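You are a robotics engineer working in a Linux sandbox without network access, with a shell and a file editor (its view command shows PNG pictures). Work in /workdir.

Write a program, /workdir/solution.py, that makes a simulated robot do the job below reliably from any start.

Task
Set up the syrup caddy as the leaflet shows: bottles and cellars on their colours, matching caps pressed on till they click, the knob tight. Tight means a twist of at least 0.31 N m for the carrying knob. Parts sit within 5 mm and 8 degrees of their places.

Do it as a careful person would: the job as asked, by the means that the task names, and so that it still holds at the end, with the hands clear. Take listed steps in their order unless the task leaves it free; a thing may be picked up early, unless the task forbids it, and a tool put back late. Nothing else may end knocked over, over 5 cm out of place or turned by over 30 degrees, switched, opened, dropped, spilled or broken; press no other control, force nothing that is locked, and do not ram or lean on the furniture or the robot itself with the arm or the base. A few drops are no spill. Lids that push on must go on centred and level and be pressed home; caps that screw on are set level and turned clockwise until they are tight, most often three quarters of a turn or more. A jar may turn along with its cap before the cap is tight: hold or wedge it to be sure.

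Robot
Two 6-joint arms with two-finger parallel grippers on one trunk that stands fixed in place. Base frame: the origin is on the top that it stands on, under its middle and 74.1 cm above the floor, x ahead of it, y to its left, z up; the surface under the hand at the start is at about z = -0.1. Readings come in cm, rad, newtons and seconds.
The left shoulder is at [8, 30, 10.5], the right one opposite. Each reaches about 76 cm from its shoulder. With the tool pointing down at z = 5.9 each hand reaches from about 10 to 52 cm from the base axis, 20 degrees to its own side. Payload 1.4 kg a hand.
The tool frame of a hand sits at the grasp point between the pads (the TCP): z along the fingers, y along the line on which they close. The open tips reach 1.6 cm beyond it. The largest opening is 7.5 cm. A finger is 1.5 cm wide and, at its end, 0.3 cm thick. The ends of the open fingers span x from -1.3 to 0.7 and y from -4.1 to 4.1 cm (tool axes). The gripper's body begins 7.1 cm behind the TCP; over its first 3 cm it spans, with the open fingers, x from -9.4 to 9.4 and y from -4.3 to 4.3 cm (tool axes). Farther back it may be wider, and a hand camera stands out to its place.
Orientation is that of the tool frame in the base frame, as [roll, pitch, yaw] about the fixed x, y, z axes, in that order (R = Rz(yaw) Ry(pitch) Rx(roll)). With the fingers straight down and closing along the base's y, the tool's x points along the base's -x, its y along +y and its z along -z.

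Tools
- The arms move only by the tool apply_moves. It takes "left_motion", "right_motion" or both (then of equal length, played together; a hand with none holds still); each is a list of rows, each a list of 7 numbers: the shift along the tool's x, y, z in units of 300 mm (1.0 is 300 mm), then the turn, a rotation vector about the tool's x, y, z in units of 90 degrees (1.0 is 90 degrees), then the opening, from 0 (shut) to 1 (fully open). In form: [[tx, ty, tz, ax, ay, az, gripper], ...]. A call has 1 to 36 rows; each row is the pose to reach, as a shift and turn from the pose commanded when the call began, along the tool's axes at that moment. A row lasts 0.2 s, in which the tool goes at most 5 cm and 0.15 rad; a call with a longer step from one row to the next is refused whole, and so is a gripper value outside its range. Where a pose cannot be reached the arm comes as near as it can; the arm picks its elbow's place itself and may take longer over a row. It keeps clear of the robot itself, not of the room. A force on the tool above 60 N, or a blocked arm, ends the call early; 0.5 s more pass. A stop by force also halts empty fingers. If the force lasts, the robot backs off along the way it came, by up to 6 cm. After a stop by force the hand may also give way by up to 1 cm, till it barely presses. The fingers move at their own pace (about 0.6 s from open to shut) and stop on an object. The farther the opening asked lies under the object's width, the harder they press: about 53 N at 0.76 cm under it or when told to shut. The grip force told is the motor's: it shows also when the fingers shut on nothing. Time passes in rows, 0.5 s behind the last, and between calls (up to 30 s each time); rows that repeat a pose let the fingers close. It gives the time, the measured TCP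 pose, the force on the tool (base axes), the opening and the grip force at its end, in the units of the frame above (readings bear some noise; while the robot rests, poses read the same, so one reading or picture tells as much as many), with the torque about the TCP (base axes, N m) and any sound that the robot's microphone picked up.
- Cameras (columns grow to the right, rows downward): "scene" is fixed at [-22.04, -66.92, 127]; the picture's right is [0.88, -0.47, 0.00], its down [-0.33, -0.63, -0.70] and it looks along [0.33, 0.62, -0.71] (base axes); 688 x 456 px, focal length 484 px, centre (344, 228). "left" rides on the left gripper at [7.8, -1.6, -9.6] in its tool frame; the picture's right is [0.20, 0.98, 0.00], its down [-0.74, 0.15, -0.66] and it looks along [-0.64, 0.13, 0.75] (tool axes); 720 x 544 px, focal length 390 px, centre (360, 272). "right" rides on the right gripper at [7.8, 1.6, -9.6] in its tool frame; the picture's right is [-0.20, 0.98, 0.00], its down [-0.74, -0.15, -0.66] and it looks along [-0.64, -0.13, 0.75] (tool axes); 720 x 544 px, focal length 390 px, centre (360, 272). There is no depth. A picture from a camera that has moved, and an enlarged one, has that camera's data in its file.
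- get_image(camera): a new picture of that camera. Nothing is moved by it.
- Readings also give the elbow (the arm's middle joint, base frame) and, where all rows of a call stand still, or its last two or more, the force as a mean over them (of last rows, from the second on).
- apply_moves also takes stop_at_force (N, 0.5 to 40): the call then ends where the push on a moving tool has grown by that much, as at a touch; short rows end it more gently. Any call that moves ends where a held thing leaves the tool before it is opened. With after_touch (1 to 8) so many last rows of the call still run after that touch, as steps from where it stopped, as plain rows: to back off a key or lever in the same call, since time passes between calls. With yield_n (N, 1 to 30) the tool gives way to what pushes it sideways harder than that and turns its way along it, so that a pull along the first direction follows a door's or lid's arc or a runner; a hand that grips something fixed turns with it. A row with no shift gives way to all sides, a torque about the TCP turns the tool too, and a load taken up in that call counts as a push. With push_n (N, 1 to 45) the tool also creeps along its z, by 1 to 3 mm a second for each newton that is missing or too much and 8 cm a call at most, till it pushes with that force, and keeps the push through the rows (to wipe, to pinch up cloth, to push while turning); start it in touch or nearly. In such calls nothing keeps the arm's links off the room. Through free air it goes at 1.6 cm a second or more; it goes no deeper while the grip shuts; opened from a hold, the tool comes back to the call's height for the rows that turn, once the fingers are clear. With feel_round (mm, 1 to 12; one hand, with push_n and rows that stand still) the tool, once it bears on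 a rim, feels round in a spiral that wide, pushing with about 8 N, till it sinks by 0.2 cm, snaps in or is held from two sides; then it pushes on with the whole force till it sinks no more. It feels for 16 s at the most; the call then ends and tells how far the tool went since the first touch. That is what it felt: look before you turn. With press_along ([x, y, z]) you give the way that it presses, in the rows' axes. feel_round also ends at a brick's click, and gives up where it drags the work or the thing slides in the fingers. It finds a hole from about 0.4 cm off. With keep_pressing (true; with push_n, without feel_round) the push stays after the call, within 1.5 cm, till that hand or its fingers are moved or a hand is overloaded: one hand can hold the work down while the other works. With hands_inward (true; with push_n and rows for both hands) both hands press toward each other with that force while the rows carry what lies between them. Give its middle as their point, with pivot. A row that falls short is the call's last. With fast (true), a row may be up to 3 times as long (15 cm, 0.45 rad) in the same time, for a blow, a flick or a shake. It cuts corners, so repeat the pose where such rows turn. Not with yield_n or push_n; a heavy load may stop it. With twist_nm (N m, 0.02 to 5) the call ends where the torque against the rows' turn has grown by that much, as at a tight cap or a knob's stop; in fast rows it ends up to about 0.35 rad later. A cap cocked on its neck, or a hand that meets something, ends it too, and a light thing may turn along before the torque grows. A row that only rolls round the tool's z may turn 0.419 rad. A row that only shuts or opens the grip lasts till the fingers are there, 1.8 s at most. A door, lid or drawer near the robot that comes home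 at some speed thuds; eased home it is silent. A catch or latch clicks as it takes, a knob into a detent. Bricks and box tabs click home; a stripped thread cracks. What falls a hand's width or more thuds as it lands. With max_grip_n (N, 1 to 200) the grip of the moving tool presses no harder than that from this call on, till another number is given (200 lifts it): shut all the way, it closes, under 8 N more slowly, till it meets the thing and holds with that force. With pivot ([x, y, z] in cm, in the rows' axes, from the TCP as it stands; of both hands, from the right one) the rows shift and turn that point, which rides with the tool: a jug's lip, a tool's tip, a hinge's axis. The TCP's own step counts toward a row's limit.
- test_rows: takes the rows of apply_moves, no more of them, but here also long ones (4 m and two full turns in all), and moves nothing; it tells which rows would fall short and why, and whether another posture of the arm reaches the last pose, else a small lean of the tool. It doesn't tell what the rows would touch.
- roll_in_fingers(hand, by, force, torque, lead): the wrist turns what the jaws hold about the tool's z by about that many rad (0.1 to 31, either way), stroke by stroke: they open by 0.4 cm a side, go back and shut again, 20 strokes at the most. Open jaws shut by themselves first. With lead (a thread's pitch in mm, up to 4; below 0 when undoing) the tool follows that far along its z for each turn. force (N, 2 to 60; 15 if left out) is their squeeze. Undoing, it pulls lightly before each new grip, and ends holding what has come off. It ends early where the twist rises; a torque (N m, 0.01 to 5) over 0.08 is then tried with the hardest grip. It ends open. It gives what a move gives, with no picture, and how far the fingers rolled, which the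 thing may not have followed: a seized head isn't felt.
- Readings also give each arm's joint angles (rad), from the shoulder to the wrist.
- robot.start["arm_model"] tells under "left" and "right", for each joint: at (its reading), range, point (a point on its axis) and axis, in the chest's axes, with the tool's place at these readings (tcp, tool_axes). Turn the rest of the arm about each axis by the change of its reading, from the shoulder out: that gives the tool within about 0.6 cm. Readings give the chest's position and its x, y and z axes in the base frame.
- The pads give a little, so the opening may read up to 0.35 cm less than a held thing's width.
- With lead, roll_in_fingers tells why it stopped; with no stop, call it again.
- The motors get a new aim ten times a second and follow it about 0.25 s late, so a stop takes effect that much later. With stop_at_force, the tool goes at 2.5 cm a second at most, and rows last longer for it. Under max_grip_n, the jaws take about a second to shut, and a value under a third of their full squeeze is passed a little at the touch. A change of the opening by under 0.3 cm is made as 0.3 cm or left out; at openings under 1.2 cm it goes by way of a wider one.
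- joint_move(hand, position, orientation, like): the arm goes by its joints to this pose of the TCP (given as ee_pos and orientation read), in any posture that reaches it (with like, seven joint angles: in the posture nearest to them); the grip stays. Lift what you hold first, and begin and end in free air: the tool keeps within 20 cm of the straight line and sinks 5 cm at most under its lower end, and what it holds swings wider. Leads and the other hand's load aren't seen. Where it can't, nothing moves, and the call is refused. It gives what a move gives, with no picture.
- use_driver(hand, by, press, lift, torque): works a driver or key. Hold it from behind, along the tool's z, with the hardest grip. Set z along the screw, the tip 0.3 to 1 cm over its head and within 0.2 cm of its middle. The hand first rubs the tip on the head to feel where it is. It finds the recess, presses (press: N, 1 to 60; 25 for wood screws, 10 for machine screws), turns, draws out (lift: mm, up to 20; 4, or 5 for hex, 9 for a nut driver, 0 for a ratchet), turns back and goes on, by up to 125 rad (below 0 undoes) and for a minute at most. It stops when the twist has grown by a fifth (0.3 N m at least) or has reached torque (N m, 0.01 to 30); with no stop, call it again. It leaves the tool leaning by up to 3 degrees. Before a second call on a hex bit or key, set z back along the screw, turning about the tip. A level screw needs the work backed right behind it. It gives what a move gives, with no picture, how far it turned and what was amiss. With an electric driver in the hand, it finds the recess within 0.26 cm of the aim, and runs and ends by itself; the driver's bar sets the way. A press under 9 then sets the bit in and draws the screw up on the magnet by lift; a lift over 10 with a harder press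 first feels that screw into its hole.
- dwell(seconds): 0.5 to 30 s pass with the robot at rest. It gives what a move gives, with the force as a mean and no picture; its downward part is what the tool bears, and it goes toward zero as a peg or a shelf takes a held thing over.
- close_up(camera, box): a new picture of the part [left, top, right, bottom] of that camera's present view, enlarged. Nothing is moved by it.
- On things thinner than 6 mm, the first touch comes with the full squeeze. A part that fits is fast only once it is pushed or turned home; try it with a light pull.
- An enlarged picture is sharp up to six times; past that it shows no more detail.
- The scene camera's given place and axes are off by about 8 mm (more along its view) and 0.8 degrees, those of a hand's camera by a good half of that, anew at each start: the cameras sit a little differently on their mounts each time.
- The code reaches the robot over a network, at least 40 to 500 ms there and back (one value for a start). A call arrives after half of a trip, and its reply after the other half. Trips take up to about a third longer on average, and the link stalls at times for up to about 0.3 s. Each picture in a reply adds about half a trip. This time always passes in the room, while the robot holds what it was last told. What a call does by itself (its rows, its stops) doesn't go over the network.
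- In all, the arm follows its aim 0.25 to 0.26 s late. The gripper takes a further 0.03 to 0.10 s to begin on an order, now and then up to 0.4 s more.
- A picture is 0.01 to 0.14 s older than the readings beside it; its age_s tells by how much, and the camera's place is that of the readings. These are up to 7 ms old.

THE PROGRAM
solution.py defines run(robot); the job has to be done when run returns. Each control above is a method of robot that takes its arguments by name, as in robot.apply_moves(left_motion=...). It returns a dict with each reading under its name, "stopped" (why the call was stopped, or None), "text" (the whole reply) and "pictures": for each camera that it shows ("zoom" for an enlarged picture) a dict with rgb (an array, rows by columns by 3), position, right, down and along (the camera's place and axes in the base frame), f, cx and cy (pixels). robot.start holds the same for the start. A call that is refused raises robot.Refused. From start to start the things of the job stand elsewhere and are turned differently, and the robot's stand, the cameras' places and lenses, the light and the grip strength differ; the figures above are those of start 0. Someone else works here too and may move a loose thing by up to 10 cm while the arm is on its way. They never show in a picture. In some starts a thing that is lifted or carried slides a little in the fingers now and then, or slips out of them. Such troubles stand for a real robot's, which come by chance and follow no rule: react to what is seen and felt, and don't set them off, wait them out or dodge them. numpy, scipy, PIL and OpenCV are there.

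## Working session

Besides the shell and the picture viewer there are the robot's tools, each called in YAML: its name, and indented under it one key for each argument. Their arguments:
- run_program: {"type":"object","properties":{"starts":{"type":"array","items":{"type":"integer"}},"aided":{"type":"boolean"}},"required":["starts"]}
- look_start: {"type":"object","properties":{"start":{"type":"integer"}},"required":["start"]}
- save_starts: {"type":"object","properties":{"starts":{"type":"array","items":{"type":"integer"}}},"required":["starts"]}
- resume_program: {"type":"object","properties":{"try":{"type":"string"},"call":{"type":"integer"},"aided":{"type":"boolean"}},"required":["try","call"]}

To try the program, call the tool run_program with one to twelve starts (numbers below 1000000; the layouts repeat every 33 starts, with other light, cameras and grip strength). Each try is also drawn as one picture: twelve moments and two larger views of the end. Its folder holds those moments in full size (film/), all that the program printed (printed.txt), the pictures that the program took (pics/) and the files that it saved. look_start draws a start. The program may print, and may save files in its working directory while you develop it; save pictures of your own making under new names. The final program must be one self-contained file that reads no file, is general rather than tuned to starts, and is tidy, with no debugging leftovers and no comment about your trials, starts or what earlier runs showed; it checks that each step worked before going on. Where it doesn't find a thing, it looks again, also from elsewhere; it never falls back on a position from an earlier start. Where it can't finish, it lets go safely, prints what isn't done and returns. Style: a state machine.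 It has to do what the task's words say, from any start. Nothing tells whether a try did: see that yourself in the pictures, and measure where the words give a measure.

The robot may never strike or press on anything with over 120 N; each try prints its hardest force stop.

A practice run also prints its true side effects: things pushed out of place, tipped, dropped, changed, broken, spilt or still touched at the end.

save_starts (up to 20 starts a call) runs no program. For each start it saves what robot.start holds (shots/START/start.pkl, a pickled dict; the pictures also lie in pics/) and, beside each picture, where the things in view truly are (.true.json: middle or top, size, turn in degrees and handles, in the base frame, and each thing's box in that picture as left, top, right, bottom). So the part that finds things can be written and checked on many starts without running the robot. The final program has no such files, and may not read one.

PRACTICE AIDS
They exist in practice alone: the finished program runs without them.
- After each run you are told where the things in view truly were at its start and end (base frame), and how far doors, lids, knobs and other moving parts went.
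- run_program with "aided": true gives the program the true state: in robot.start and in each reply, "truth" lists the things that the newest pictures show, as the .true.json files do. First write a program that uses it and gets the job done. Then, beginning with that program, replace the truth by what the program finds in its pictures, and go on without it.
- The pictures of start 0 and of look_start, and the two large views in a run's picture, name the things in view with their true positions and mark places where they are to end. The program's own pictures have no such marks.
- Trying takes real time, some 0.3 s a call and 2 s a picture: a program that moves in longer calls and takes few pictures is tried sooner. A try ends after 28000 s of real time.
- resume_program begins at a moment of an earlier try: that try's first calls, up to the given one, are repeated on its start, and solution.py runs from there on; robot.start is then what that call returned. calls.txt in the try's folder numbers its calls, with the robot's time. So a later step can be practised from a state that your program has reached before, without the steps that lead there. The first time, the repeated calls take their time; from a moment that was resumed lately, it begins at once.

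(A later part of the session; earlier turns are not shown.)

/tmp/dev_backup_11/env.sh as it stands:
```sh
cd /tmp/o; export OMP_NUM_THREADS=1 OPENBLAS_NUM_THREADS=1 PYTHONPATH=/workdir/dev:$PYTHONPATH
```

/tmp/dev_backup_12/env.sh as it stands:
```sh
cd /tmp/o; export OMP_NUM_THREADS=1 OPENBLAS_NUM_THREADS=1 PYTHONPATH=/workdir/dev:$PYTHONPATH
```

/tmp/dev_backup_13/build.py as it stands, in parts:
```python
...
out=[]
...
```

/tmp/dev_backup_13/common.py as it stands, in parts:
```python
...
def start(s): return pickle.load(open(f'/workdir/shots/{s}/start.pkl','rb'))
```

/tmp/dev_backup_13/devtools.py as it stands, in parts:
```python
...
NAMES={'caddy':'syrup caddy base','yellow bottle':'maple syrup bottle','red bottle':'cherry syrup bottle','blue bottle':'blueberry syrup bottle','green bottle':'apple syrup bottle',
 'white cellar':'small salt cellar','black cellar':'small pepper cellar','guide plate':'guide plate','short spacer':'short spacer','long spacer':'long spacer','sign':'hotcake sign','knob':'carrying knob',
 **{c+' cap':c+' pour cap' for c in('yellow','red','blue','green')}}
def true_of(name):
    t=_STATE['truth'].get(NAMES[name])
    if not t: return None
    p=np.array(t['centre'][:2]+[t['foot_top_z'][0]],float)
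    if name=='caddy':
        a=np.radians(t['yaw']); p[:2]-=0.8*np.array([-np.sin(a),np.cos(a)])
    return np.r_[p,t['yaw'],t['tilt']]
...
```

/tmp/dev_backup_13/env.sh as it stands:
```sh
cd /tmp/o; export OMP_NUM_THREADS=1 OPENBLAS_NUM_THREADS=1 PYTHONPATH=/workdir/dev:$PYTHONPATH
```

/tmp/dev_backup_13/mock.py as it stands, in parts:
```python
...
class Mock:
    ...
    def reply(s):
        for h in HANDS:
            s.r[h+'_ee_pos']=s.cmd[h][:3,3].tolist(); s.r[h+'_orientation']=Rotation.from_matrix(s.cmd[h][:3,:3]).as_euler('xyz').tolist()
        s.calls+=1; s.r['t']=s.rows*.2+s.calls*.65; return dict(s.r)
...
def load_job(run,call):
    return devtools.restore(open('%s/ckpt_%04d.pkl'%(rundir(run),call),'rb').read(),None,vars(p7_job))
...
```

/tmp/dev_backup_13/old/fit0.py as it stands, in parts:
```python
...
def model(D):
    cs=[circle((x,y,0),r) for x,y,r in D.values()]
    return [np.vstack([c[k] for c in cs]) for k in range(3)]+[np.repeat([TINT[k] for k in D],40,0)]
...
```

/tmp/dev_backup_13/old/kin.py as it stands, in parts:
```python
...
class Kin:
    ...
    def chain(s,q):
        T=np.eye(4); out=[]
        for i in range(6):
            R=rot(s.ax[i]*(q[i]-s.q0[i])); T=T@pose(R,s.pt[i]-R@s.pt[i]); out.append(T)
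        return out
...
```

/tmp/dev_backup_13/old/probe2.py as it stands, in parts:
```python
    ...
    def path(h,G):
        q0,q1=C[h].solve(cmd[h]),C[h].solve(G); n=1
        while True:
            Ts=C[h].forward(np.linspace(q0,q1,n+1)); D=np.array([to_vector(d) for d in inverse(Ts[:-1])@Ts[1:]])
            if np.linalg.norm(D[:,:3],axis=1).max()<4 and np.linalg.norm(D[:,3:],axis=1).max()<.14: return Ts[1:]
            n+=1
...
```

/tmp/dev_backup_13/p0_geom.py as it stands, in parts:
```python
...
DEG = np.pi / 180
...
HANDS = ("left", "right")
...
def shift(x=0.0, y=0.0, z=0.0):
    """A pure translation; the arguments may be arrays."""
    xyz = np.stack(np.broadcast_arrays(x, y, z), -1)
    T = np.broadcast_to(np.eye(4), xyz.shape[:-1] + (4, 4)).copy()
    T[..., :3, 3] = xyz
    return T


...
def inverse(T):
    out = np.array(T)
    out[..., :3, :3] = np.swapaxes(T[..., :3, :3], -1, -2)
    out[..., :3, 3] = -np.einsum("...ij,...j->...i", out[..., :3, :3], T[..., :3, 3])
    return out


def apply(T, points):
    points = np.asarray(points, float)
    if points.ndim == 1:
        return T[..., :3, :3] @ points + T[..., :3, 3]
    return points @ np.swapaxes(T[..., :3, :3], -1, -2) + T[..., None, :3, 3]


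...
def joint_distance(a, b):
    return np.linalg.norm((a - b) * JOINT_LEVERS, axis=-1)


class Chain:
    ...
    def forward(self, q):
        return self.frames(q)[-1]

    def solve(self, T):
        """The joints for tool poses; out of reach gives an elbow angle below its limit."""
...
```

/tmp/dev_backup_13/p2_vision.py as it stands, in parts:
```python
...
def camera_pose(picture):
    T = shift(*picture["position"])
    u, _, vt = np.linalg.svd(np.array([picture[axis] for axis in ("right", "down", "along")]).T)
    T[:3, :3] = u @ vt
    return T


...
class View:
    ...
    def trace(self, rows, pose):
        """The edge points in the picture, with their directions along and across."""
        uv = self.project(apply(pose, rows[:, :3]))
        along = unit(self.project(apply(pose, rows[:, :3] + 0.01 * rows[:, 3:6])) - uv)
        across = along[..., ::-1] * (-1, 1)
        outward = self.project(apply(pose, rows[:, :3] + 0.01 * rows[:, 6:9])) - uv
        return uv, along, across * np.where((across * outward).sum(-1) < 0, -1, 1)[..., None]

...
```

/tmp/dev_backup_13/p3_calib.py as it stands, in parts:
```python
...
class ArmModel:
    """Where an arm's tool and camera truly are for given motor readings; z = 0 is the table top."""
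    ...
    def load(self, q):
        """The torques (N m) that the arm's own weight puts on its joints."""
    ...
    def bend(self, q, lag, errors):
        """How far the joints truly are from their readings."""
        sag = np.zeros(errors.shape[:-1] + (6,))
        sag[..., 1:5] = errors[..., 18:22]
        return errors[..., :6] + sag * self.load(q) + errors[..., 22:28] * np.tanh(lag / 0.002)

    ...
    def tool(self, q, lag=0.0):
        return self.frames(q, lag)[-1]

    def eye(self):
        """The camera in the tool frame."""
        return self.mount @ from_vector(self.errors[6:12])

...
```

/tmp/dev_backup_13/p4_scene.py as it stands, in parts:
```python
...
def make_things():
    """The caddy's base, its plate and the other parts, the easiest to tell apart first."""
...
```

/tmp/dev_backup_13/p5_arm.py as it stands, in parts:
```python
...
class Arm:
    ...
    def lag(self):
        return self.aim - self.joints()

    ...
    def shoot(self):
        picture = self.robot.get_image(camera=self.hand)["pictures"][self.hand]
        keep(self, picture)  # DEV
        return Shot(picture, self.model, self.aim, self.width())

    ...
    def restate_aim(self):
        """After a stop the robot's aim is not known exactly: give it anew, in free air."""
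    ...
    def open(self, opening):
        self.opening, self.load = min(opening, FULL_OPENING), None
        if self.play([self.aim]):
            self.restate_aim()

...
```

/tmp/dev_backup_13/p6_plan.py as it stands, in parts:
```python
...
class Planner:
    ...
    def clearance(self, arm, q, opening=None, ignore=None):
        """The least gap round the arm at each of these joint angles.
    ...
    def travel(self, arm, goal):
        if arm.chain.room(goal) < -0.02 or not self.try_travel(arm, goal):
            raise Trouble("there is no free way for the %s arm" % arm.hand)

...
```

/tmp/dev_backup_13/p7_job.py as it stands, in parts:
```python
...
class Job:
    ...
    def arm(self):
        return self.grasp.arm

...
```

```bash
. /workdir/dev/env.sh; cat > a2.py <<'E'
from mock import *
np.set_printoptions(precision=3,suppress=True)
for run,call in (('63:25',671),('63:58',643),('63:25',669),('63:25',744),('63:25',727)):
    job,label=load_job(run,call); arm=job.arms[1]
    print(run,call,label); print(' aim',arm.aim,'lag',arm.lag()/DEG); print(' read q',np.array(arm.reply['right_joint angles']),arm.reply['right_force'],arm.reply['right_ft_torque'], arm.reply['right_elbow'])
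    print(' pos',arm.reply['right_ee_pos'],'tool',arm.tool()[:3,3],'sign',(arm.tool()@arm.load_pose)[:3,3],true_of('sign'))
    e=arm.model.errors; print(' err',e[:6]/DEG,e[6:9],e[9:12]/DEG,e[12:15],e[15:18]/DEG,e[18:]/DEG)
    print(arm.reply['text'][-500:])
E
python a2.py
```

```text
63:25 671 recover
 aim [ 0.613  0.761  0.893  1.026 -0.543 -1.047] lag [ 0.109  0.851 -0.874  0.099  0.185  0.047]
 read q [ 0.613  0.745  0.     0.911  1.021  1.026 -1.045] [-4.8, -2.9, -1.5] [0.03, 0.0, 0.04] [22.31, -18.59, 29.89]
 pos [46.63, 5.07, 11.71] tool [46.835  3.057 11.178] sign [46.843  3.678  3.82 ] [ 45.6   3.8   2.8 -82.    0. ]
 err [ 0.209 -0.623  0.1    6.994 -0.467  3.237] [-0.04  -0.256  0.859] [0.017 0.147 0.283] [0.013 0.05  1.054] [ 0.37  -0.245  0.172] [ 0.061  0.113  0.241  1.461 -0.084 -0.001  0.027  0.001 -0.014 -0.03 ]
.0]
left_elbow: [-1.81, 25.51, 34.51]
right_ee_pos: [46.63, 5.07, 11.71]
right_orientation: [-2.943, 0.676, -1.281]
right_force: [-4.8, -2.9, -1.5]
right_ft_torque: [0.03, 0.0, 0.04]
right_gripper_width: 0.32
right_grasp_force: 32.1
right_joint angles: [0.613, 0.745, 0.0, 0.911, 1.021, 1.026, -1.045]
right_elbow: [22.31, -18.59, 29.89]
right joints allow a turn about the tool's z of: [3.142, -0.873]
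chest position: [0.0, 0.01, 10.5]
chest axes: [[1.0, 0.0, 0.0], [0.0, 1.0, 0.0], [0.0, 0.0, 1.0]]
63:58 643 recover
 aim [ 0.63   0.766  0.887  1.048 -0.455 -0.999] lag [-0.011  0.35  -0.324  0.04   0.077  0.12 ]
 read q [ 0.63   0.761  0.     0.892  1.047  1.114 -1.   ] [-3.3, -1.9, -2.4] [0.01, -0.05, 0.04] [22.31, -18.1, 29.59]
 pos [46.6, 4.61, 10.94] tool [46.764  2.649 10.445] sign [46.74   3.216  3.706] [ 45.6   3.2   2.8 -85.    0. ]
 err [ 0.193 -0.337 -0.009  6.958 -0.506  2.68 ] [ 0.397 -0.135 -0.223] [-0.155 -0.201 -0.118] [0.031 0.047 1.002] [ 0.449 -0.285  0.159] [ 0.056  0.111  0.274  1.273 -0.091 -0.022  0.007  0.003 -0.037 -0.028]
005]
left_elbow: [-1.82, 25.39, 34.49]
right_ee_pos: [46.6, 4.61, 10.94]
right_orientation: [-2.965, 0.602, -1.351]
right_force: [-3.3, -1.9, -2.4]
right_ft_torque: [0.01, -0.05, 0.04]
right_gripper_width: 0.31
right_grasp_force: 32.4
right_joint angles: [0.63, 0.761, 0.0, 0.892, 1.047, 1.114, -1.0]
right_elbow: [22.31, -18.1, 29.59]
right joints allow a turn about the tool's z of: [3.142, -1.047]
chest position: [-0.0, 0.01, 10.51]
chest axes: [[1.0, 0.0, 0.0], [0.0, 1.0, 0.0], [0.0, 0.0, 1.0]]
63:25 669 line_up
 aim [-0.121 -0.387  2.039  1.443 -0.616 -1.753] lag [-0.001  0.077 -0.506  0.12  -0.031 -0.138]
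 read q [-0.12  -0.389  0.     2.047  1.442  0.955 -1.749] [0.2, 0.5, -0.4] [-0.01, -0.02, -0.01] [-1.99, -29.01, 34.9]
 pos [25.28, -26.22, 15.34] tool [ 25.047 -26.218  15.64 ] sign [ 24.98  -25.686   8.284] [ 25.1 -25.6   7.3 -91.    0. ]
 err [ 0.206 -0.613  0.114  7.007 -0.476  3.237] [-0.041 -0.254  0.855] [0.008 0.147 0.279] [0.011 0.046 1.049] [ 0.362 -0.234  0.169] [ 0.059  0.107  0.233  1.384 -0.085 -0.003  0.028  0.002 -0.02  -0.03 ]
left_elbow: [-1.81, 25.51, 34.51]
right_ee_pos: [25.28, -26.22, 15.34]
right_orientation: [-2.967, 0.595, -1.445]
right_force: [0.2, 0.5, -0.4]
right_ft_torque: [-0.01, -0.02, -0.01]
right_gripper_width: 0.32
right_grasp_force: 32.7
right_joint angles: [-0.12, -0.389, 0.0, 2.047, 1.442, 0.955, -1.749]
right_elbow: [-1.99, -29.01, 34.9]
right joints allow a turn about the tool's z of: [4.189, -0.175]
chest position: [0.0, 0.01, 10.5]
chest axes: [[1.0, 0.0, 0.0], [0.0, 1.0, 0.0], [0.0, 0.0, 1.0]]
63:25 744 insert
 aim [ 0.574  0.794  0.874  0.994 -0.63  -1.068] lag [ 0.064  0.235 -0.576  0.12  -0.066 -0.243]
 read q [ 0.572  0.791  0.     0.883  0.993  0.942 -1.065] [4.1, 2.0, 1.5] [-0.06, 0.03, -0.04] [23.39, -18.81, 29.1]
 pos [48.12, 5.09, 11.01] tool [48.316  3.214 10.421] sign [48.217  3.854  3.413] [46.6  4.1  2.4 98.   1. ]
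 err [ 0.208 -0.621 -0.061  6.984 -0.464  3.258] [-0.042 -0.25   0.858] [-0.011  0.158  0.289] [0.038 0.045 1.048] [ 0.344 -0.25   0.171] [ 0.062  0.136  0.319  1.4   -0.094 -0.001  0.022 -0.001 -0.002 -0.028]
0.0]
left_elbow: [-1.81, 25.51, 34.51]
right_ee_pos: [48.12, 5.09, 11.01]
right_orientation: [-2.941, 0.747, -1.269]
right_force: [4.1, 2.0, 1.5]
right_ft_torque: [-0.06, 0.03, -0.04]
right_gripper_width: 0.32
right_grasp_force: 33.0
right_joint angles: [0.572, 0.791, 0.0, 0.883, 0.993, 0.942, -1.065]
right_elbow: [23.39, -18.81, 29.1]
right joints allow a turn about the tool's z of: [1.047, -0.873]
chest position: [0.0, 0.01, 10.5]
chest axes: [[1.0, 0.0, 0.0], [0.0, 1.0, 0.0], [0.0, 0.0, 1.0]]
63:25 727 recover
 aim [ 0.545  0.814  0.856  1.198 -0.318  1.952] lag [ 0.29   0.155 -0.102 -0.318 -0.072  0.344]
 read q [0.541 0.808 0.    0.86  1.201 1.255 1.948] [-3.2, -1.7, -1.8] [-0.02, -0.04, -0.01] [24.09, -19.09, 28.71]
 pos [47.24, 5.27, 11.57] tool [48.028  3.612 11.202] sign [48.003  3.557  3.577] [ 46.5   3.7   2.6 -82.    1. ]
 err [ 0.21  -0.628 -0.027  6.989 -0.468  3.263] [-0.042 -0.251  0.866] [-0.014  0.159  0.294] [0.034 0.049 1.058] [ 0.342 -0.257  0.172] [ 0.061  0.131  0.327  1.385 -0.088  0.002  0.028  0.006 -0.002 -0.03 ]
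0.0]
left_elbow: [-1.81, 25.51, 34.51]
right_ee_pos: [47.24, 5.27, 11.57]
right_orientation: [2.992, -0.386, 1.808]
right_force: [-3.2, -1.7, -1.8]
right_ft_torque: [-0.02, -0.04, -0.01]
right_gripper_width: 0.32
right_grasp_force: 32.4
right_joint angles: [0.541, 0.808, 0.0, 0.86, 1.201, 1.255, 1.948]
right_elbow: [24.09, -19.09, 28.71]
right joints allow a turn about the tool's z of: [0.0, -0.524]
chest position: [0.0, 0.01, 10.5]
chest axes: [[1.0, 0.0, 0.0], [0.0, 1.0, 0.0], [0.0, 0.0, 1.0]]
```

```bash
. /workdir/dev/env.sh; cat > a3.py <<'E'
from mock import *
import re,os
rows=[]
for d in sorted(glob.glob('/workdir/runs/05[39]_*')+glob.glob('/workdir/runs/06[03]_*')):
    st=pickle.load(open(d+'/start.pkl','rb')); M={h:ArmModel(st,h) for h in HANDS}
    lines=open(d+'/trace.txt').read().split('\n')
    for i,l in enumerate(lines):
        if 'in hand' in l and ' shot ' in lines[i-1]:
            n=int(lines[i-1].split()[2]); r=pickle.load(open('%s/shot_%03d.pkl'%(d,n),'rb'))
            if not r['load']: continue
            m=M[r['hand']]; m.errors=r['errors']; q=m.chain.solve(camera_pose(r['pic'])@inverse(m.mount)); T=m.tool(q,r['aim']-q)
            t=r['truth'].get(NAMES[r['load']]); 
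            if not t: continue
            shape={t.name:t.shape for t in make_things()} if not rows else shape
            mid=apply(T@r['load_pose'],shape[r['load']].middle*(0,0,1))
            read,bent=(m.chain.forward(m.home+off)[:3,3] for off in (0,m.bend(m.home,0.,m.errors)))
            qt=m.chain.solve(shift(z=-m.errors[14])@T)
            rows.append((os.path.basename(d),n,r['hand'],r['load'],np.array(t['centre'])-mid,read-bent,q,qt,T[:3,3],m.errors[:6]/DEG))
pickle.dump(rows,open('a3.pkl','wb')); print(len(rows))
rows.sort(key=lambda r:r[7][2])
for r in rows[:70]: print(r[0][4:],r[1],r[2][0],r[3][:9],'res',r[4][:2],'c',r[5],'elbow %.2f %.2f'%(r[6][2],r[7][2]),'pitch %.2f %.2f'%(r[6][3],r[7][3]),r[8])
E
python a3.py
```

```text
1112
start278 108 l yellow ca res [-0.2  -0.01] c [ 1.18 -0.1   0.73] elbow 0.64 0.46 pitch 1.11 1.25 [45.98 -6.44 13.79]
start217 73 l blue bott res [-0.31 -0.01] c [ 0.12 -0.3   0.36] elbow 0.56 0.48 pitch 1.38 1.43 [42.27 -4.68 11.2 ]
start283 72 l blue bott res [-0.22  0.07] c [ 0.1  -0.28  0.41] elbow 0.56 0.50 pitch 1.37 1.41 [42.43 -4.59 11.8 ]
start283 73 l blue bott res [-0.22 -0.04] c [ 0.1  -0.28  0.43] elbow 0.57 0.50 pitch 1.37 1.41 [42.41 -4.64 11.95]
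start58 135 r sign res [-1.29  0.02] c [ 3.04 -0.43 -0.43] elbow 0.84 0.51 pitch 1.09 1.37 [46.85  2.63 11.36]
start58 150 r sign res [-1.29 -0.03] c [ 3.05 -0.43 -0.41] elbow 0.84 0.51 pitch 1.09 1.37 [46.74  2.8  11.4 ]
start278 98 l blue cap res [-0.04  0.12] c [ 1.2  -0.1   0.73] elbow 0.67 0.52 pitch 1.30 1.42 [39.95 -7.1  13.56]
start25 133 r sign res [-1.51  0.16] c [ 3.11 -0.47 -0.56] elbow 0.86 0.52 pitch 1.20 1.48 [48.02  3.58 11.22]
start25 137 r sign res [-1.59  0.17] c [ 3.11 -0.47 -0.56] elbow 0.88 0.54 pitch 1.00 1.30 [48.26  3.29 10.4 ]
start278 99 l blue cap res [-0.2   0.14] c [ 1.2  -0.1   0.73] elbow 0.70 0.55 pitch 1.29 1.40 [39.82 -6.97 13.45]
start217 72 l blue bott res [-0.22 -0.08] c [ 0.12 -0.3   0.35] elbow 0.62 0.56 pitch 1.34 1.38 [42.34 -4.53 11.77]
start25 136 r sign res [-1.34  0.1 ] c [ 3.12 -0.47 -0.56] elbow 0.89 0.56 pitch 1.01 1.30 [48.25  2.74 10.76]
start212 93 l blue cap res [-0.25  0.17] c [ 1.18 -0.09  0.79] elbow 0.71 0.57 pitch 1.28 1.39 [39.74 -7.03 13.2 ]
start246 108 r sign res [-0.41 -0.09] c [ 1.63  0.14 -0.16] elbow 0.78 0.57 pitch 1.15 1.32 [44.13  6.42 10.36]
start25 81 l green bot res [-0.17  0.14] c [-0.67  0.36  0.27] elbow 0.46 0.58 pitch 1.47 1.39 [42.57 -2.16 14.12]
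start25 80 l green bot res [-0.18  0.08] c [-0.67  0.36  0.27] elbow 0.48 0.59 pitch 1.45 1.37 [42.81 -2.31 14.96]
start25 139 r sign res [-1.49  0.29] c [ 3.11 -0.47 -0.56] elbow 0.91 0.60 pitch 0.98 1.27 [48.09  3.17  9.99]
start205 75 l blue bott res [-0.14 -0.1 ] c [1.48 0.17 0.06] elbow 0.63 0.60 pitch 1.40 1.47 [ 26.81 -11.92  11.03]
start58 108 r sign res [-1.16 -0.01] c [ 3.06 -0.43 -0.46] elbow 0.89 0.60 pitch 1.05 1.32 [46.82  2.63 10.44]
start246 107 r sign res [-0.36 -0.03] c [ 1.64  0.14 -0.18] elbow 0.80 0.61 pitch 1.14 1.29 [44.25  6.29 10.94]
start278 42 r white cel res [-0.26  0.  ] c [-0.47 -0.67  0.55] elbow 0.48 0.61 pitch 1.43 1.35 [45.78 -0.53 12.15]
start212 92 l blue cap res [-0.09  0.07] c [ 1.18 -0.09  0.78] elbow 0.75 0.62 pitch 1.25 1.36 [39.81 -6.9  13.82]
start278 109 l yellow ca res [-0.13  0.06] c [ 1.18 -0.1   0.73] elbow 0.74 0.62 pitch 1.05 1.15 [45.64 -6.25 13.26]
start25 54 r long spac res [-0.17 -0.03] c [ 3.13 -0.46 -0.56] elbow 0.77 0.62 pitch 1.25 1.42 [39.04  2.5  20.47]
start25 120 r sign res [-1.15  0.14] c [ 3.14 -0.47 -0.56] elbow 0.90 0.62 pitch 1.03 1.29 [46.84  3.1  11.08]
start25 138 r sign res [-1.36  0.06] c [ 3.11 -0.47 -0.56] elbow 0.92 0.63 pitch 0.97 1.25 [48.22  2.86 10.84]
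start25 144 r sign res [-1.38  0.11] c [ 3.11 -0.47 -0.55] elbow 0.93 0.63 pitch 0.97 1.25 [47.7   3.47 10.2 ]
start280 106 r sign res [-0.15 -0.2 ] c [-0.17 -0.16  0.28] elbow 0.65 0.65 pitch 1.44 1.43 [25.37 14.98 10.36]
start280 107 r sign res [-0.24 -0.21] c [-0.18 -0.16  0.27] elbow 0.65 0.65 pitch 1.44 1.44 [24.88 15.14 10.31]
start58 45 r long spac res [-0.08 -0.03] c [ 3.06 -0.43 -0.41] elbow 0.81 0.66 pitch 1.24 1.41 [38.82  2.26 20.68]
start237 84 l yellow bo res [-0.28 -0.1 ] c [0.79 0.39 0.26] elbow 0.70 0.66 pitch 1.38 1.43 [41.83  0.42 11.82]
start233 105 r sign res [0.16 0.09] c [-0.16 -0.08  0.37] elbow 0.63 0.66 pitch 1.36 1.34 [30.01 14.02 10.38]
start237 85 l yellow bo res [-0.2   0.01] c [0.78 0.39 0.27] elbow 0.70 0.67 pitch 1.38 1.43 [41.75  0.41 11.44]
start205 74 l blue bott res [-0.19 -0.01] c [1.49 0.17 0.07] elbow 0.69 0.67 pitch 1.37 1.43 [ 26.68 -11.69  11.62]
start243 116 r sign res [-0.02 -0.24] c [ 1.32 -0.58  0.42] elbow 0.73 0.67 pitch 1.39 1.47 [37.74  4.02 10.64]
start58 46 r long spac res [-0.21  0.02] c [ 3.06 -0.43 -0.4 ] elbow 0.81 0.67 pitch 1.22 1.40 [38.72  2.63 20.6 ]
start278 45 r white cel res [-0.18 -0.02] c [-0.49 -0.66  0.51] elbow 0.58 0.67 pitch 1.38 1.31 [45.61 -0.5  12.  ]
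start239 50 r knob res [-0.05  0.02] c [0.68 0.15 0.23] elbow 0.73 0.68 pitch 1.23 1.28 [38.22  7.82 18.51]
start233 106 r sign res [-0.14  0.09] c [-0.17 -0.07  0.36] elbow 0.65 0.68 pitch 1.36 1.34 [29.7  13.95 10.41]
start276 113 r sign res [-0.22  0.02] c [ 1.32 -0.5   0.37] elbow 0.74 0.69 pitch 1.38 1.45 [37.47  4.35  9.94]
start239 51 r knob res [-0.11 -0.1 ] c [0.68 0.15 0.22] elbow 0.73 0.69 pitch 1.23 1.28 [37.93  8.07 18.42]
start25 55 r long spac res [-0.22  0.02] c [ 3.14 -0.46 -0.56] elbow 0.82 0.69 pitch 1.21 1.38 [38.79  2.67 20.45]
start204 56 r knob res [-0.23  0.02] c [0.26 0.3  0.05] elbow 0.71 0.70 pitch 1.28 1.30 [39.22  5.72 18.87]
start278 41 r white cel res [-0.24  0.12] c [-0.47 -0.66  0.57] elbow 0.61 0.70 pitch 1.36 1.30 [45.61 -0.64 12.38]
start239 108 r sign res [-0.03  0.08] c [0.67 0.14 0.16] elbow 0.73 0.70 pitch 1.09 1.12 [34.57 15.95 10.38]
start278 46 r white cel res [-0.29 -0.03] c [-0.49 -0.66  0.5 ] elbow 0.61 0.70 pitch 1.36 1.30 [45.69 -0.84 12.35]
start243 117 r sign res [-0.25 -0.03] c [ 1.33 -0.57  0.41] elbow 0.76 0.70 pitch 1.37 1.44 [37.41  4.3  10.16]
start25 33 r short spa res [-0.05 -0.02] c [ 3.17 -0.46 -0.55] elbow 0.85 0.71 pitch 1.21 1.38 [38.97  2.51 17.82]
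start25 59 r knob res [-0.24  0.  ] c [ 3.14 -0.46 -0.58] elbow 0.86 0.71 pitch 1.22 1.40 [39.09  2.35 18.61]
start25 60 r knob res [-0.31 -0.12] c [ 3.14 -0.46 -0.59] elbow 0.86 0.71 pitch 1.22 1.40 [39.08  2.34 18.61]
start247 106 r sign res [ 0.04 -0.12] c [-0.13 -0.21  0.16] elbow 0.71 0.72 pitch 1.38 1.37 [25.26 15.25 10.14]
start207 112 r sign res [-0.12 -0.09] c [-0.13  0.08  0.41] elbow 0.71 0.72 pitch 1.45 1.44 [36.52  4.81 10.45]
start273 107 r sign res [-0.15  0.  ] c [-0.03  0.03  0.43] elbow 0.72 0.72 pitch 1.43 1.42 [36.49  5.45 10.21]
start239 109 r sign res [-0.13 -0.02] c [0.67 0.14 0.16] elbow 0.75 0.73 pitch 1.08 1.11 [34.26 15.79 10.14]
start240 109 r sign res [0.   0.01] c [-0.12  0.07  0.46] elbow 0.71 0.73 pitch 1.43 1.41 [36.34  5.62 10.12]
start240 108 r sign res [-0.05 -0.03] c [-0.12  0.06  0.46] elbow 0.72 0.74 pitch 1.43 1.42 [36.58  5.27 10.47]
start276 112 r sign res [-0.06 -0.14] c [ 1.32 -0.5   0.39] elbow 0.78 0.74 pitch 1.35 1.42 [37.36  4.29 10.29]
start246 44 r long spac res [-0.12  0.09] c [ 1.67  0.15 -0.17] elbow 0.80 0.74 pitch 1.28 1.36 [35.85  5.18 20.78]
start204 108 l yellow ca res [-0.22  0.14] c [0.76 0.37 0.34] elbow 0.78 0.74 pitch 1.32 1.37 [41.87  0.57 13.75]
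start237 51 r knob res [-0.13  0.08] c [0.26 0.23 0.08] elbow 0.76 0.74 pitch 1.25 1.27 [39.56  5.27 18.93]
start237 52 r knob res [-0.15 -0.06] c [0.26 0.23 0.08] elbow 0.76 0.75 pitch 1.25 1.27 [39.49  5.64 18.21]
start246 45 r long spac res [-0.16  0.11] c [ 1.67  0.14 -0.17] elbow 0.81 0.75 pitch 1.27 1.35 [35.66  5.5  20.78]
start204 55 r knob res [-0.08  0.02] c [0.26 0.3  0.06] elbow 0.76 0.75 pitch 1.25 1.27 [39.44  5.25 18.81]
start207 113 r sign res [-0.22  0.15] c [-0.13  0.08  0.41] elbow 0.74 0.75 pitch 1.42 1.41 [36.6   5.04 10.4 ]
start58 51 r knob res [-0.24 -0.08] c [ 3.06 -0.43 -0.42] elbow 0.90 0.75 pitch 1.20 1.38 [38.97  2.37 18.07]
start58 50 r knob res [-0.16 -0.02] c [ 3.06 -0.43 -0.41] elbow 0.90 0.75 pitch 1.19 1.38 [39.19  2.02 18.54]
start237 104 l yellow ca res [-0.06  0.04] c [0.78 0.35 0.34] elbow 0.79 0.76 pitch 1.31 1.36 [41.89  0.59 14.07]
start217 101 l yellow ca res [-0.16 -0.05] c [ 0.11 -0.38  0.32] elbow 0.80 0.76 pitch 1.34 1.37 [42.72  1.31 13.76]
start25 34 r short spa res [-0.27  0.05] c [ 3.17 -0.45 -0.55] elbow 0.89 0.76 pitch 1.18 1.35 [38.7   2.71 17.35]
start207 111 r sign res [-0.14 -0.01] c [-0.13  0.07  0.41] elbow 0.75 0.76 pitch 1.42 1.41 [36.32  4.73 10.38]
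```

```bash
cd /workdir/dev; cat > x_reach.py <<'E'
def experiment(job,label):
    arm=job.arms[1]; P=job.planner; rng=np.random.default_rng(1); out=[]
    q=rng.uniform((-0.15,0.0,0.5,0.6,-0.7,-1.5),(0.95,0.9,1.3,1.4,0.5,0.3),(3000,6))
    q=q[P.clearance(arm,q)>2.5]; z=arm.model.tool(q)[:,2,3]; q=q[np.argsort(z+rng.uniform(0,14,len(z)))][:50]
    todo=list(q)
    while todo:
        goal=todo.pop(int(joint_distance(np.array(todo),arm.aim).argmin()))
        try: P.travel(arm,goal)
        except Trouble as t:
            trace('T',t); arm.restate_aim(); continue
        shot=arm.shoot(); t=_STATE['truth']['hotcake sign']
        mid=apply(arm.model.tool(shot.q,shot.lag)@arm.load_pose,(0,0,3.75))
        trace('reach',shot.q,shot.lag/DEG,np.array(t['centre'])-mid); out.append((shot.q,shot.lag,t))
        pickle.dump(out,open('reach.pkl','wb'))
E
python build.py dev resume 63:25 669 x_reach.py
```

```text
try 063_start25 call 669
2596 lines
```

resume_program:
  try: "063_start25"
  call: 669
  aided: true

```text
start 25: the program ran to its end; ended at 1413 s after 100 calls; force stops 0; side effects: sc card is still touched; picture: runs/064_start25/film.png
truly, at the start (base frame, cm): syrup caddy base middle [39.9, 3.1, 6.3], turned -82.0 degrees; maple syrup bottle middle [45.4, 19.4, 4.3], turned -91.0 degrees; cherry syrup bottle middle [45.6, 33.3, 4.3], turned -91.0 degrees; blueberry syrup bottle middle [45.5, 26.4, 4.3], turned -91.0 degrees; apple syrup bottle middle [39.3, 29.9, 4.3], turned -91.0 degrees; small salt cellar middle [25.9, 36.2, 3.2], turned 174.0 degrees; small pepper cellar middle [26.5, 22.6, 3.2], turned -91.0 degrees; guide plate middle [42.4, -21.4, 2.0], turned -91.0 degrees; short spacer middle [26.1, -12.1, 0.8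], turned -93.0 degrees; long spacer middle [29.4, -23.9, 2.5], turned -96.0 degrees; hotcake sign middle [25.0, -25.6, 3.2], turned -91.0 degrees; yellow pour cap middle [33.6, 33.5, 1.1], turned -91.0 degrees; red pour cap middle [33.4, 19.5, 1.1], turned -91.0 degrees; blue pour cap middle [33.5, 26.5, 1.1], turned -91.0 degrees; green pour cap middle [39.4, 17.2, 1.1], turned 91.0 degrees; grey drying tray middle [36.5, 26.5, -0.4], turned -91.0 degrees
truly, at the end (base frame, cm): syrup caddy base middle [39.9, 3.0, 6.3], turned -83.0 degrees; maple syrup bottle middle [35.3, 8.5, 5.1], turned -113.0 degrees; cherry syrup bottle middle [36.8, -3.4, 5.1], turned 162.0 degrees; blueberry syrup bottle middle [41.3, 9.1, 5.1], turned 6.0 degrees; apple syrup bottle middle [42.8, -2.7, 5.1], turned -127.0 degrees; small salt cellar middle [35.2, 2.3, 4.0], turned 24.0 degrees; small pepper cellar middle [42.9, 3.4, 4.0], turned -53.0 degrees; guide plate middle [39.1, 2.9, 4.5], turned -83.0 degrees; long spacer middle [39.1, 2.8, 9.1], turned -59.0 degrees; hotcake sign middle [26.7, 3.9, 9.0], turned -61.0 degrees; yellow pour cap middle [35.3, 8.5, 10.3], turned -144.0 degrees; red pour cap middle [36.8, -3.4, 10.3], turned 149.0 degrees; blue pour cap middle [41.3, 9.1, 10.3], turned -38.0 degrees; green pour cap middle [42.8, -2.7, 10.3], turned 129.0 degrees; carrying knob middle [39.1, 2.9, 14.1], turned 44.0 degrees; grey drying tray middle [36.5, 26.5, -0.4], turned -91.0 degrees
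```

```bash
. /workdir/dev/env.sh; cat > a4.py <<'E'
from mock import *
job,label=load_job('63:25',669); arm=job.arms[1]; m=arm.model
out=pickle.load(open('/workdir/runs/064_start25/reach.pkl','rb'))
read,bent=(m.chain.forward(m.home+off)[:3,3] for off in (0,m.bend(m.home,0.,m.errors))); c=read-bent; print(c, out[0][2])
def J(q):
    T=m.chain.forward(q+np.vstack([np.zeros(6),1e-5*np.eye(6)]))
    return np.c_[T[1:,:3,3]-T[0,:3,3],Rotation.from_matrix(T[1:,:3,:3]@T[0,:3,:3].T).as_rotvec()].T/1e-5
R=[]
for q,lag,t in out:
    T=m.tool(q,lag); res=np.array(t['centre'])-apply(T@arm.load_pose,(0,0,3.75))
    qb=q+m.bend(q,lag,m.errors); d=np.linalg.solve(J(qb),np.r_[c,0,0,0]); qt=m.chain.solve(shift(*c)@m.chain.forward(qb))
    R.append((np.linalg.norm(d),q,res,d,qt-qb,T[:3,3]))
for r in sorted(R,key=lambda r:r[0]): print('%.3f'%r[0],r[1][:3],'res',r[2],'lin',r[3][:4],'nl',r[4][:4],r[5])
E
python a4.py
```

```text
[ 3.14 -0.47 -0.56] {'name': 'hotcake sign', 'centre': [44.9, -33.5, 9.9], 'size': [6.0, 0.4, 7.5], 'yaw': -97.0, 'tilt': 31, 'foot_top_z': [5.1, 14.7]}
0.140 [0.83 0.38 1.22] res [ 0.    0.02 -0.88] lin [-0.07  0.06 -0.06 -0.03] nl [-0.07  0.07 -0.08 -0.02] [38.92 -8.97 18.03]
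0.154 [0.85 0.44 1.23] res [ 0.    0.02 -0.9 ] lin [-0.07  0.08 -0.09  0.02] nl [-0.07  0.08 -0.1   0.03] [29.79 -1.18 14.45]
0.160 [0.73 0.49 1.  ] res [-0.07 -0.02 -0.9 ] lin [-0.06  0.08 -0.1  -0.01] nl [-0.06  0.09 -0.12  0.  ] [45.06 -9.58 19.93]
0.167 [0.59 0.43 1.18] res [-0.13  0.   -0.87] lin [-0.05  0.09 -0.11 -0.  ] nl [-0.05  0.1  -0.13  0.01] [ 44.29 -12.18  16.29]
0.168 [0.6  0.41 1.14] res [-0.04 -0.01 -0.91] lin [-0.05  0.1  -0.11  0.  ] nl [-0.05  0.1  -0.13  0.01] [ 47.54 -13.91  19.43]
0.174 [0.65 0.43 1.14] res [-0.02 -0.01 -0.88] lin [-0.06  0.1  -0.12  0.02] nl [-0.05  0.11 -0.14  0.03] [48.05 -3.62 19.01]
0.176 [0.61 0.45 1.25] res [ 0.03  0.03 -0.88] lin [-0.06  0.1  -0.12  0.02] nl [-0.05  0.1  -0.14  0.03] [ 39.91 -11.22  13.33]
0.176 [0.93 0.47 1.24] res [-0.    0.12 -0.96] lin [-0.07  0.08 -0.09  0.06] nl [-0.07  0.09 -0.11  0.07] [27.44  3.94 13.52]
0.177 [0.66 0.47 1.19] res [ 0.03 -0.15 -0.83] lin [-0.05  0.1  -0.12  0.03] nl [-0.05  0.11 -0.14  0.04] [48.06  0.85 16.59]
0.184 [0.69 0.61 1.02] res [-0.04 -0.01 -0.92] lin [-0.06  0.1  -0.13  0.01] nl [-0.05  0.11 -0.16  0.02] [ 43.2  -12.38  15.04]
0.185 [0.71 0.39 1.27] res [-0.03  0.02 -0.88] lin [-0.06  0.1  -0.12  0.05] nl [-0.06  0.1  -0.13  0.06] [32.38 -2.22 15.83]
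0.185 [0.46 0.49 1.29] res [-0.07  0.02 -0.82] lin [-0.04  0.11 -0.14  0.01] nl [-0.04  0.11 -0.15  0.02] [ 47.54 -16.67  11.18]
0.187 [0.9  0.61 1.07] res [ 0.08  0.1  -0.97] lin [-0.07  0.09 -0.12  0.06] nl [-0.06  0.1  -0.14  0.07] [27.38  1.75 13.15]
0.188 [0.36 0.35 1.21] res [-0.   -0.03 -0.88] lin [-0.04  0.12 -0.13  0.02] nl [-0.04  0.12 -0.15  0.03] [ 48.87 -19.73  18.67]
0.191 [0.34 0.38 1.22] res [-0.01  0.07 -0.86] lin [-0.04  0.12 -0.14  0.02] nl [-0.04  0.12 -0.16  0.03] [ 46.06 -24.59  17.51]
0.197 [0.68 0.59 0.98] res [-0.19 -0.   -0.87] lin [-0.05  0.1  -0.14  0.03] nl [-0.05  0.12 -0.17  0.05] [44.71 -7.41 15.  ]
0.204 [0.34 0.37 1.18] res [-0.23  0.15 -0.94] lin [-0.04  0.12 -0.15  0.03] nl [-0.04  0.13 -0.17  0.05] [ 45.19 -17.63  17.62]
0.207 [0.34 0.42 1.26] res [-0.21 -0.08 -0.97] lin [-0.04  0.12 -0.15  0.04] nl [-0.04  0.13 -0.17  0.05] [ 44.19 -14.85  14.25]
0.209 [0.03 0.38 1.31] res [-0.38  0.07 -0.88] lin [-0.02  0.13 -0.16  0.03] nl [-0.01  0.14 -0.18  0.04] [ 45.46 -32.18  14.15]
0.214 [0.46 0.45 1.16] res [-0.32  0.05 -0.94] lin [-0.05  0.12 -0.16  0.05] nl [-0.04  0.13 -0.18  0.06] [ 44.42 -11.15  15.26]
0.215 [0.42 0.54 1.23] res [-0.39  0.01 -0.89] lin [-0.04  0.12 -0.16  0.04] nl [-0.04  0.13 -0.18  0.06] [ 45.74 -14.86  10.33]
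0.216 [0.11 0.42 1.21] res [-0.58  0.13 -0.98] lin [-0.02  0.13 -0.17  0.03] nl [-0.02  0.14 -0.19  0.04] [ 48.27 -29.02  15.3 ]
0.219 [0.25 0.47 1.13] res [-0.57  0.03 -0.92] lin [-0.03  0.13 -0.17  0.03] nl [-0.03  0.14 -0.19  0.05] [ 49.54 -28.09  17.3 ]
0.219 [-0.1   0.38  1.21] res [-0.47  0.04 -0.97] lin [-0.    0.14 -0.17  0.03] nl [-0.    0.15 -0.19  0.05] [ 50.58 -30.61  17.31]
0.223 [0.23 0.53 1.24] res [-0.5   0.18 -0.88] lin [-0.03  0.13 -0.17  0.04] nl [-0.03  0.14 -0.2   0.05] [ 44.25 -28.4   12.12]
0.226 [0.51 0.67 1.06] res [-0.56  0.1  -0.89] lin [-0.05  0.12 -0.18  0.04] nl [-0.04  0.13 -0.21  0.06] [ 48.43 -19.03  12.03]
0.226 [0.36 0.47 1.18] res [-0.49 -0.03 -0.94] lin [-0.04  0.13 -0.17  0.05] nl [-0.04  0.14 -0.19  0.07] [ 46.36 -10.95  15.17]
0.226 [0.42 0.42 1.04] res [-0.45  0.15 -0.94] lin [-0.05  0.13 -0.16  0.05] nl [-0.04  0.14 -0.19  0.07] [ 45.42 -11.1   20.04]
0.226 [0.24 0.48 1.15] res [-0.68  0.06 -0.87] lin [-0.03  0.13 -0.17  0.04] nl [-0.03  0.14 -0.2   0.05] [ 45.99 -23.88  14.64]
0.227 [0.32 0.45 1.15] res [-0.55  0.14 -0.88] lin [-0.04  0.13 -0.17  0.05] nl [-0.03  0.14 -0.19  0.07] [ 42.96 -15.95  15.5 ]
0.227 [-0.04  0.48  1.28] res [-0.56  0.18 -0.85] lin [-0.01  0.14 -0.18  0.04] nl [-0.01  0.14 -0.2   0.05] [ 42.96 -40.26  14.15]
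0.236 [-0.01  0.48  1.26] res [-0.62  0.01 -0.89] lin [-0.01  0.14 -0.18  0.05] nl [-0.01  0.15 -0.21  0.06] [ 46.69 -27.84  11.73]
0.237 [0.64 0.71 0.89] res [-0.87  0.14 -0.84] lin [-0.05  0.12 -0.18  0.05] nl [-0.05  0.15 -0.23  0.08] [47.21 -8.07 12.52]
0.238 [0.08 0.49 1.14] res [-0.73  0.26 -0.83] lin [-0.02  0.14 -0.19  0.04] nl [-0.02  0.15 -0.22  0.06] [ 48.42 -36.22  16.63]
0.244 [-0.15  0.45  1.1 ] res [-0.91  0.3  -0.81] lin [-0.    0.15 -0.19  0.05] nl [-0.    0.16 -0.22  0.06] [ 48.38 -37.66  16.87]
0.249 [-0.13  0.43  1.02] res [-0.8   0.13 -0.94] lin [-0.    0.15 -0.19  0.05] nl [-0.    0.17 -0.23  0.07] [ 48.99 -32.69  19.68]
0.250 [0.22 0.49 1.16] res [-0.83  0.21 -0.92] lin [-0.03  0.14 -0.19  0.07] nl [-0.03  0.15 -0.22  0.08] [ 45.23 -14.47  15.45]
0.252 [0.37 0.55 1.07] res [-0.87  0.05 -0.92] lin [-0.04  0.14 -0.19  0.07] nl [-0.03  0.15 -0.23  0.09] [ 49.19 -10.24  14.81]
0.252 [0.23 0.5  1.06] res [-0.97  0.2  -0.96] lin [-0.03  0.14 -0.19  0.06] nl [-0.03  0.16 -0.23  0.08] [ 46.67 -15.62  17.11]
0.252 [0.08 0.49 1.1 ] res [-0.95  0.07 -0.93] lin [-0.02  0.15 -0.2   0.05] nl [-0.02  0.16 -0.23  0.07] [ 45.99 -24.88  15.41]
0.257 [0.64 0.6  0.91] res [-0.8   0.12 -0.96] lin [-0.05  0.13 -0.19  0.08] nl [-0.05  0.15 -0.24  0.11] [46.54  3.41 18.21]
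0.259 [0.54 0.62 0.91] res [-1.    0.13 -0.96] lin [-0.04  0.14 -0.2   0.07] nl [-0.04  0.16 -0.25  0.1 ] [50.7   0.44 17.98]
0.263 [-0.12  0.5   1.05] res [-1.01  0.35 -0.9 ] lin [-0.    0.15 -0.21  0.06] nl [-0.    0.17 -0.25  0.08] [ 49.99 -32.45  16.14]
0.285 [0.61 0.75 0.78] res [-1.18  0.13 -0.87] lin [-0.05  0.14 -0.23  0.07] nl [-0.05  0.2  -0.34  0.13] [45.91 -8.21 12.8 ]
0.300 [0.23 0.57 0.92] res [-1.33  0.21 -0.9 ] lin [-0.03  0.16 -0.23  0.08] nl [-0.03  0.2  -0.31  0.12] [ 46.15 -17.02  17.12]
0.312 [-0.08  0.53  0.84] res [-1.43  0.18 -0.79] lin [-0.01  0.17 -0.25  0.07] nl [-0.01  0.23 -0.36  0.13] [ 51.57 -36.35  20.49]
0.317 [0.35 0.67 0.88] res [-1.34  0.23 -0.9 ] lin [-0.03  0.16 -0.25  0.09] nl [-0.03  0.21 -0.35  0.15] [ 50.4  -14.87  13.47]
0.411 [0.5  0.78 0.65] res [-1.92  0.28 -0.93] lin [-0.04  0.2  -0.33  0.13] nl [-0.04  0.24 -0.48  0.18] [48.6  -8.04 14.57]
0.522 [0.71 0.87 0.53] res [-1.99  0.23 -1.05] lin [-0.05  0.23 -0.42  0.2 ] nl [-0.05  0.18 -0.39  0.15] [49.54 11.72 17.93]
0.524 [0.6  0.77 0.53] res [-2.07  0.43 -0.92] lin [-0.05  0.24 -0.42  0.19] nl [-0.05  0.18 -0.38  0.13] [49.04  1.04 19.33]
```

```bash
. /workdir/dev/env.sh; cat > a5.py <<'E'
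from mock import *
job,label=load_job('63:25',669); arm=job.arms[1]; m=arm.model; ch=m.chain
out=pickle.load(open('/workdir/runs/064_start25/reach.pkl','rb'))
read,bent=(ch.forward(m.home+off)[:3,3] for off in (0,m.bend(m.home,0.,m.errors))); c=read-bent
q=np.array([o[0] for o in out]); lag=np.array([o[1] for o in out]); true=np.array([o[2]['centre'] for o in out])
res=true-apply(m.tool(q,lag)@arm.load_pose,(0,0,3.75))+(0,0,.9)
qb=q+m.bend(q,lag,m.errors); qt=ch.solve(shift(*(c+res).T)@ch.forward(qb))
for name,Q in (('read',q),('bent',qb),('true',qt)):
  for eps in (1e-3,-.3,.3):
    lin=np.abs(ch.solve(shift(*eps*c)@ch.forward(Q))-Q).max(1)/abs(eps)
    best=min((np.sqrt(((res+(1-np.minimum(1,L*DEG/lin))[:,None]*c)**2).mean(0))[0],L) for L in np.arange(6,11,.1))
    e=(res+(1-np.minimum(1,best[1]*DEG/lin))[:,None]*c)[np.argsort(lin),0]
    print(name,eps,'rms %.3f L %.1f'%best,e[-8:])
rows=pickle.load(open('a3.pkl','rb')); seen={}
for r in rows: seen[(int(r[0].split('start')[1])%33,r[2])]=r[5]
for k in sorted(seen): print(k,seen[k],end=' ')
E
python a5.py
```

```text
read 0.001 rms 0.061 L 8.1 [ 0.    0.03 -0.06 -0.05  0.04 -0.1   0.1   0.04]
read -0.3 rms 0.073 L 7.7 [ 0.02 -0.01 -0.07 -0.08  0.02 -0.18 -0.05 -0.11]
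read 0.3 rms 0.098 L 8.5 [ 0.    0.09 -0.03  0.08  0.    0.05  0.42  0.37]
bent 0.001 rms 0.063 L 8.0 [ 0.01  0.02 -0.06 -0.05  0.04 -0.11  0.09  0.02]
bent -0.3 rms 0.076 L 7.7 [ 0.   -0.04 -0.09 -0.1   0.01 -0.21 -0.06 -0.14]
bent 0.3 rms 0.090 L 8.4 [ 0.01  0.08 -0.04  0.08 -0.01  0.03  0.37  0.31]
true 0.001 rms 0.105 L 10.2 [ 0.01 -0.06  0.25  0.11  0.03 -0.01  0.25  0.3 ]
true -0.3 rms 0.079 L 9.6 [-0.02 -0.09  0.16 -0.03  0.06 -0.16  0.01  0.02]
true 0.3 rms 0.142 L 10.8 [0.08 0.02 0.22 0.16 0.42 0.33 0.18 0.37]
(0, 'left') [-0.38  0.2   0.63] (0, 'right') [-1.99 -0.37  0.83] (1, 'left') [ 2.49  0.08 -0.41] (1, 'right') [ 1.34 -0.17  0.36] (2, 'left') [-0.84 -0.11  0.86] (2, 'right') [-0.17 -0.07  0.36] (3, 'left') [ 0.62  0.22 -0.06] (3, 'right') [-0.04 -0.06 -0.07] (4, 'left') [0.41 0.28 0.21] (4, 'right') [-0.52  0.21  0.61] (5, 'left') [0.58 0.69 0.43] (5, 'right') [-0.03  0.35  0.2 ] (6, 'left') [0.78 0.35 0.34] (6, 'right') [0.26 0.2  0.07] (7, 'left') [1.48 0.14 0.05] (7, 'right') [ 0.62 -0.17  0.13] (8, 'left') [-0.89 -0.11  0.95] (8, 'right') [0.67 0.14 0.16] (9, 'left') [0.76 0.03 0.1 ] (9, 'right') [-0.03  0.03  0.43] (10, 'left') [-1.26 -0.12  0.64] (10, 'right') [ 1.05 -0.23  0.37] (11, 'left') [ 0.16 -0.23  0.4 ] (11, 'right') [-1.49 -0.11  0.82] (12, 'left') [-0.23 -0.06  0.38] (12, 'right') [ 1.32 -0.5   0.37] (13, 'left') [ 0.61 -0.09  0.44] (13, 'right') [-1.22  0.34  0.55] (14, 'left') [ 1.18 -0.1   0.73] (14, 'right') [-0.5  -0.65  0.4 ] (15, 'left') [0.48 0.13 0.28] (15, 'right') [ 1.63  0.14 -0.16] (16, 'left') [ 0.7  -0.14  0.18] (16, 'right') [-0.18 -0.16  0.27] (17, 'left') [-0.08 -0.05  0.35] (17, 'right') [ 0.4  -0.1  -0.16] (18, 'left') [ 1.38 -0.17  0.55] (18, 'right') [0.35 0.36 0.37] (19, 'left') [ 0.11 -0.29  0.42] (19, 'right') [1.57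 0.08 0.16] (25, 'left') [-0.66  0.36  0.27] (25, 'right') [ 3.05 -0.43 -0.41] 
```

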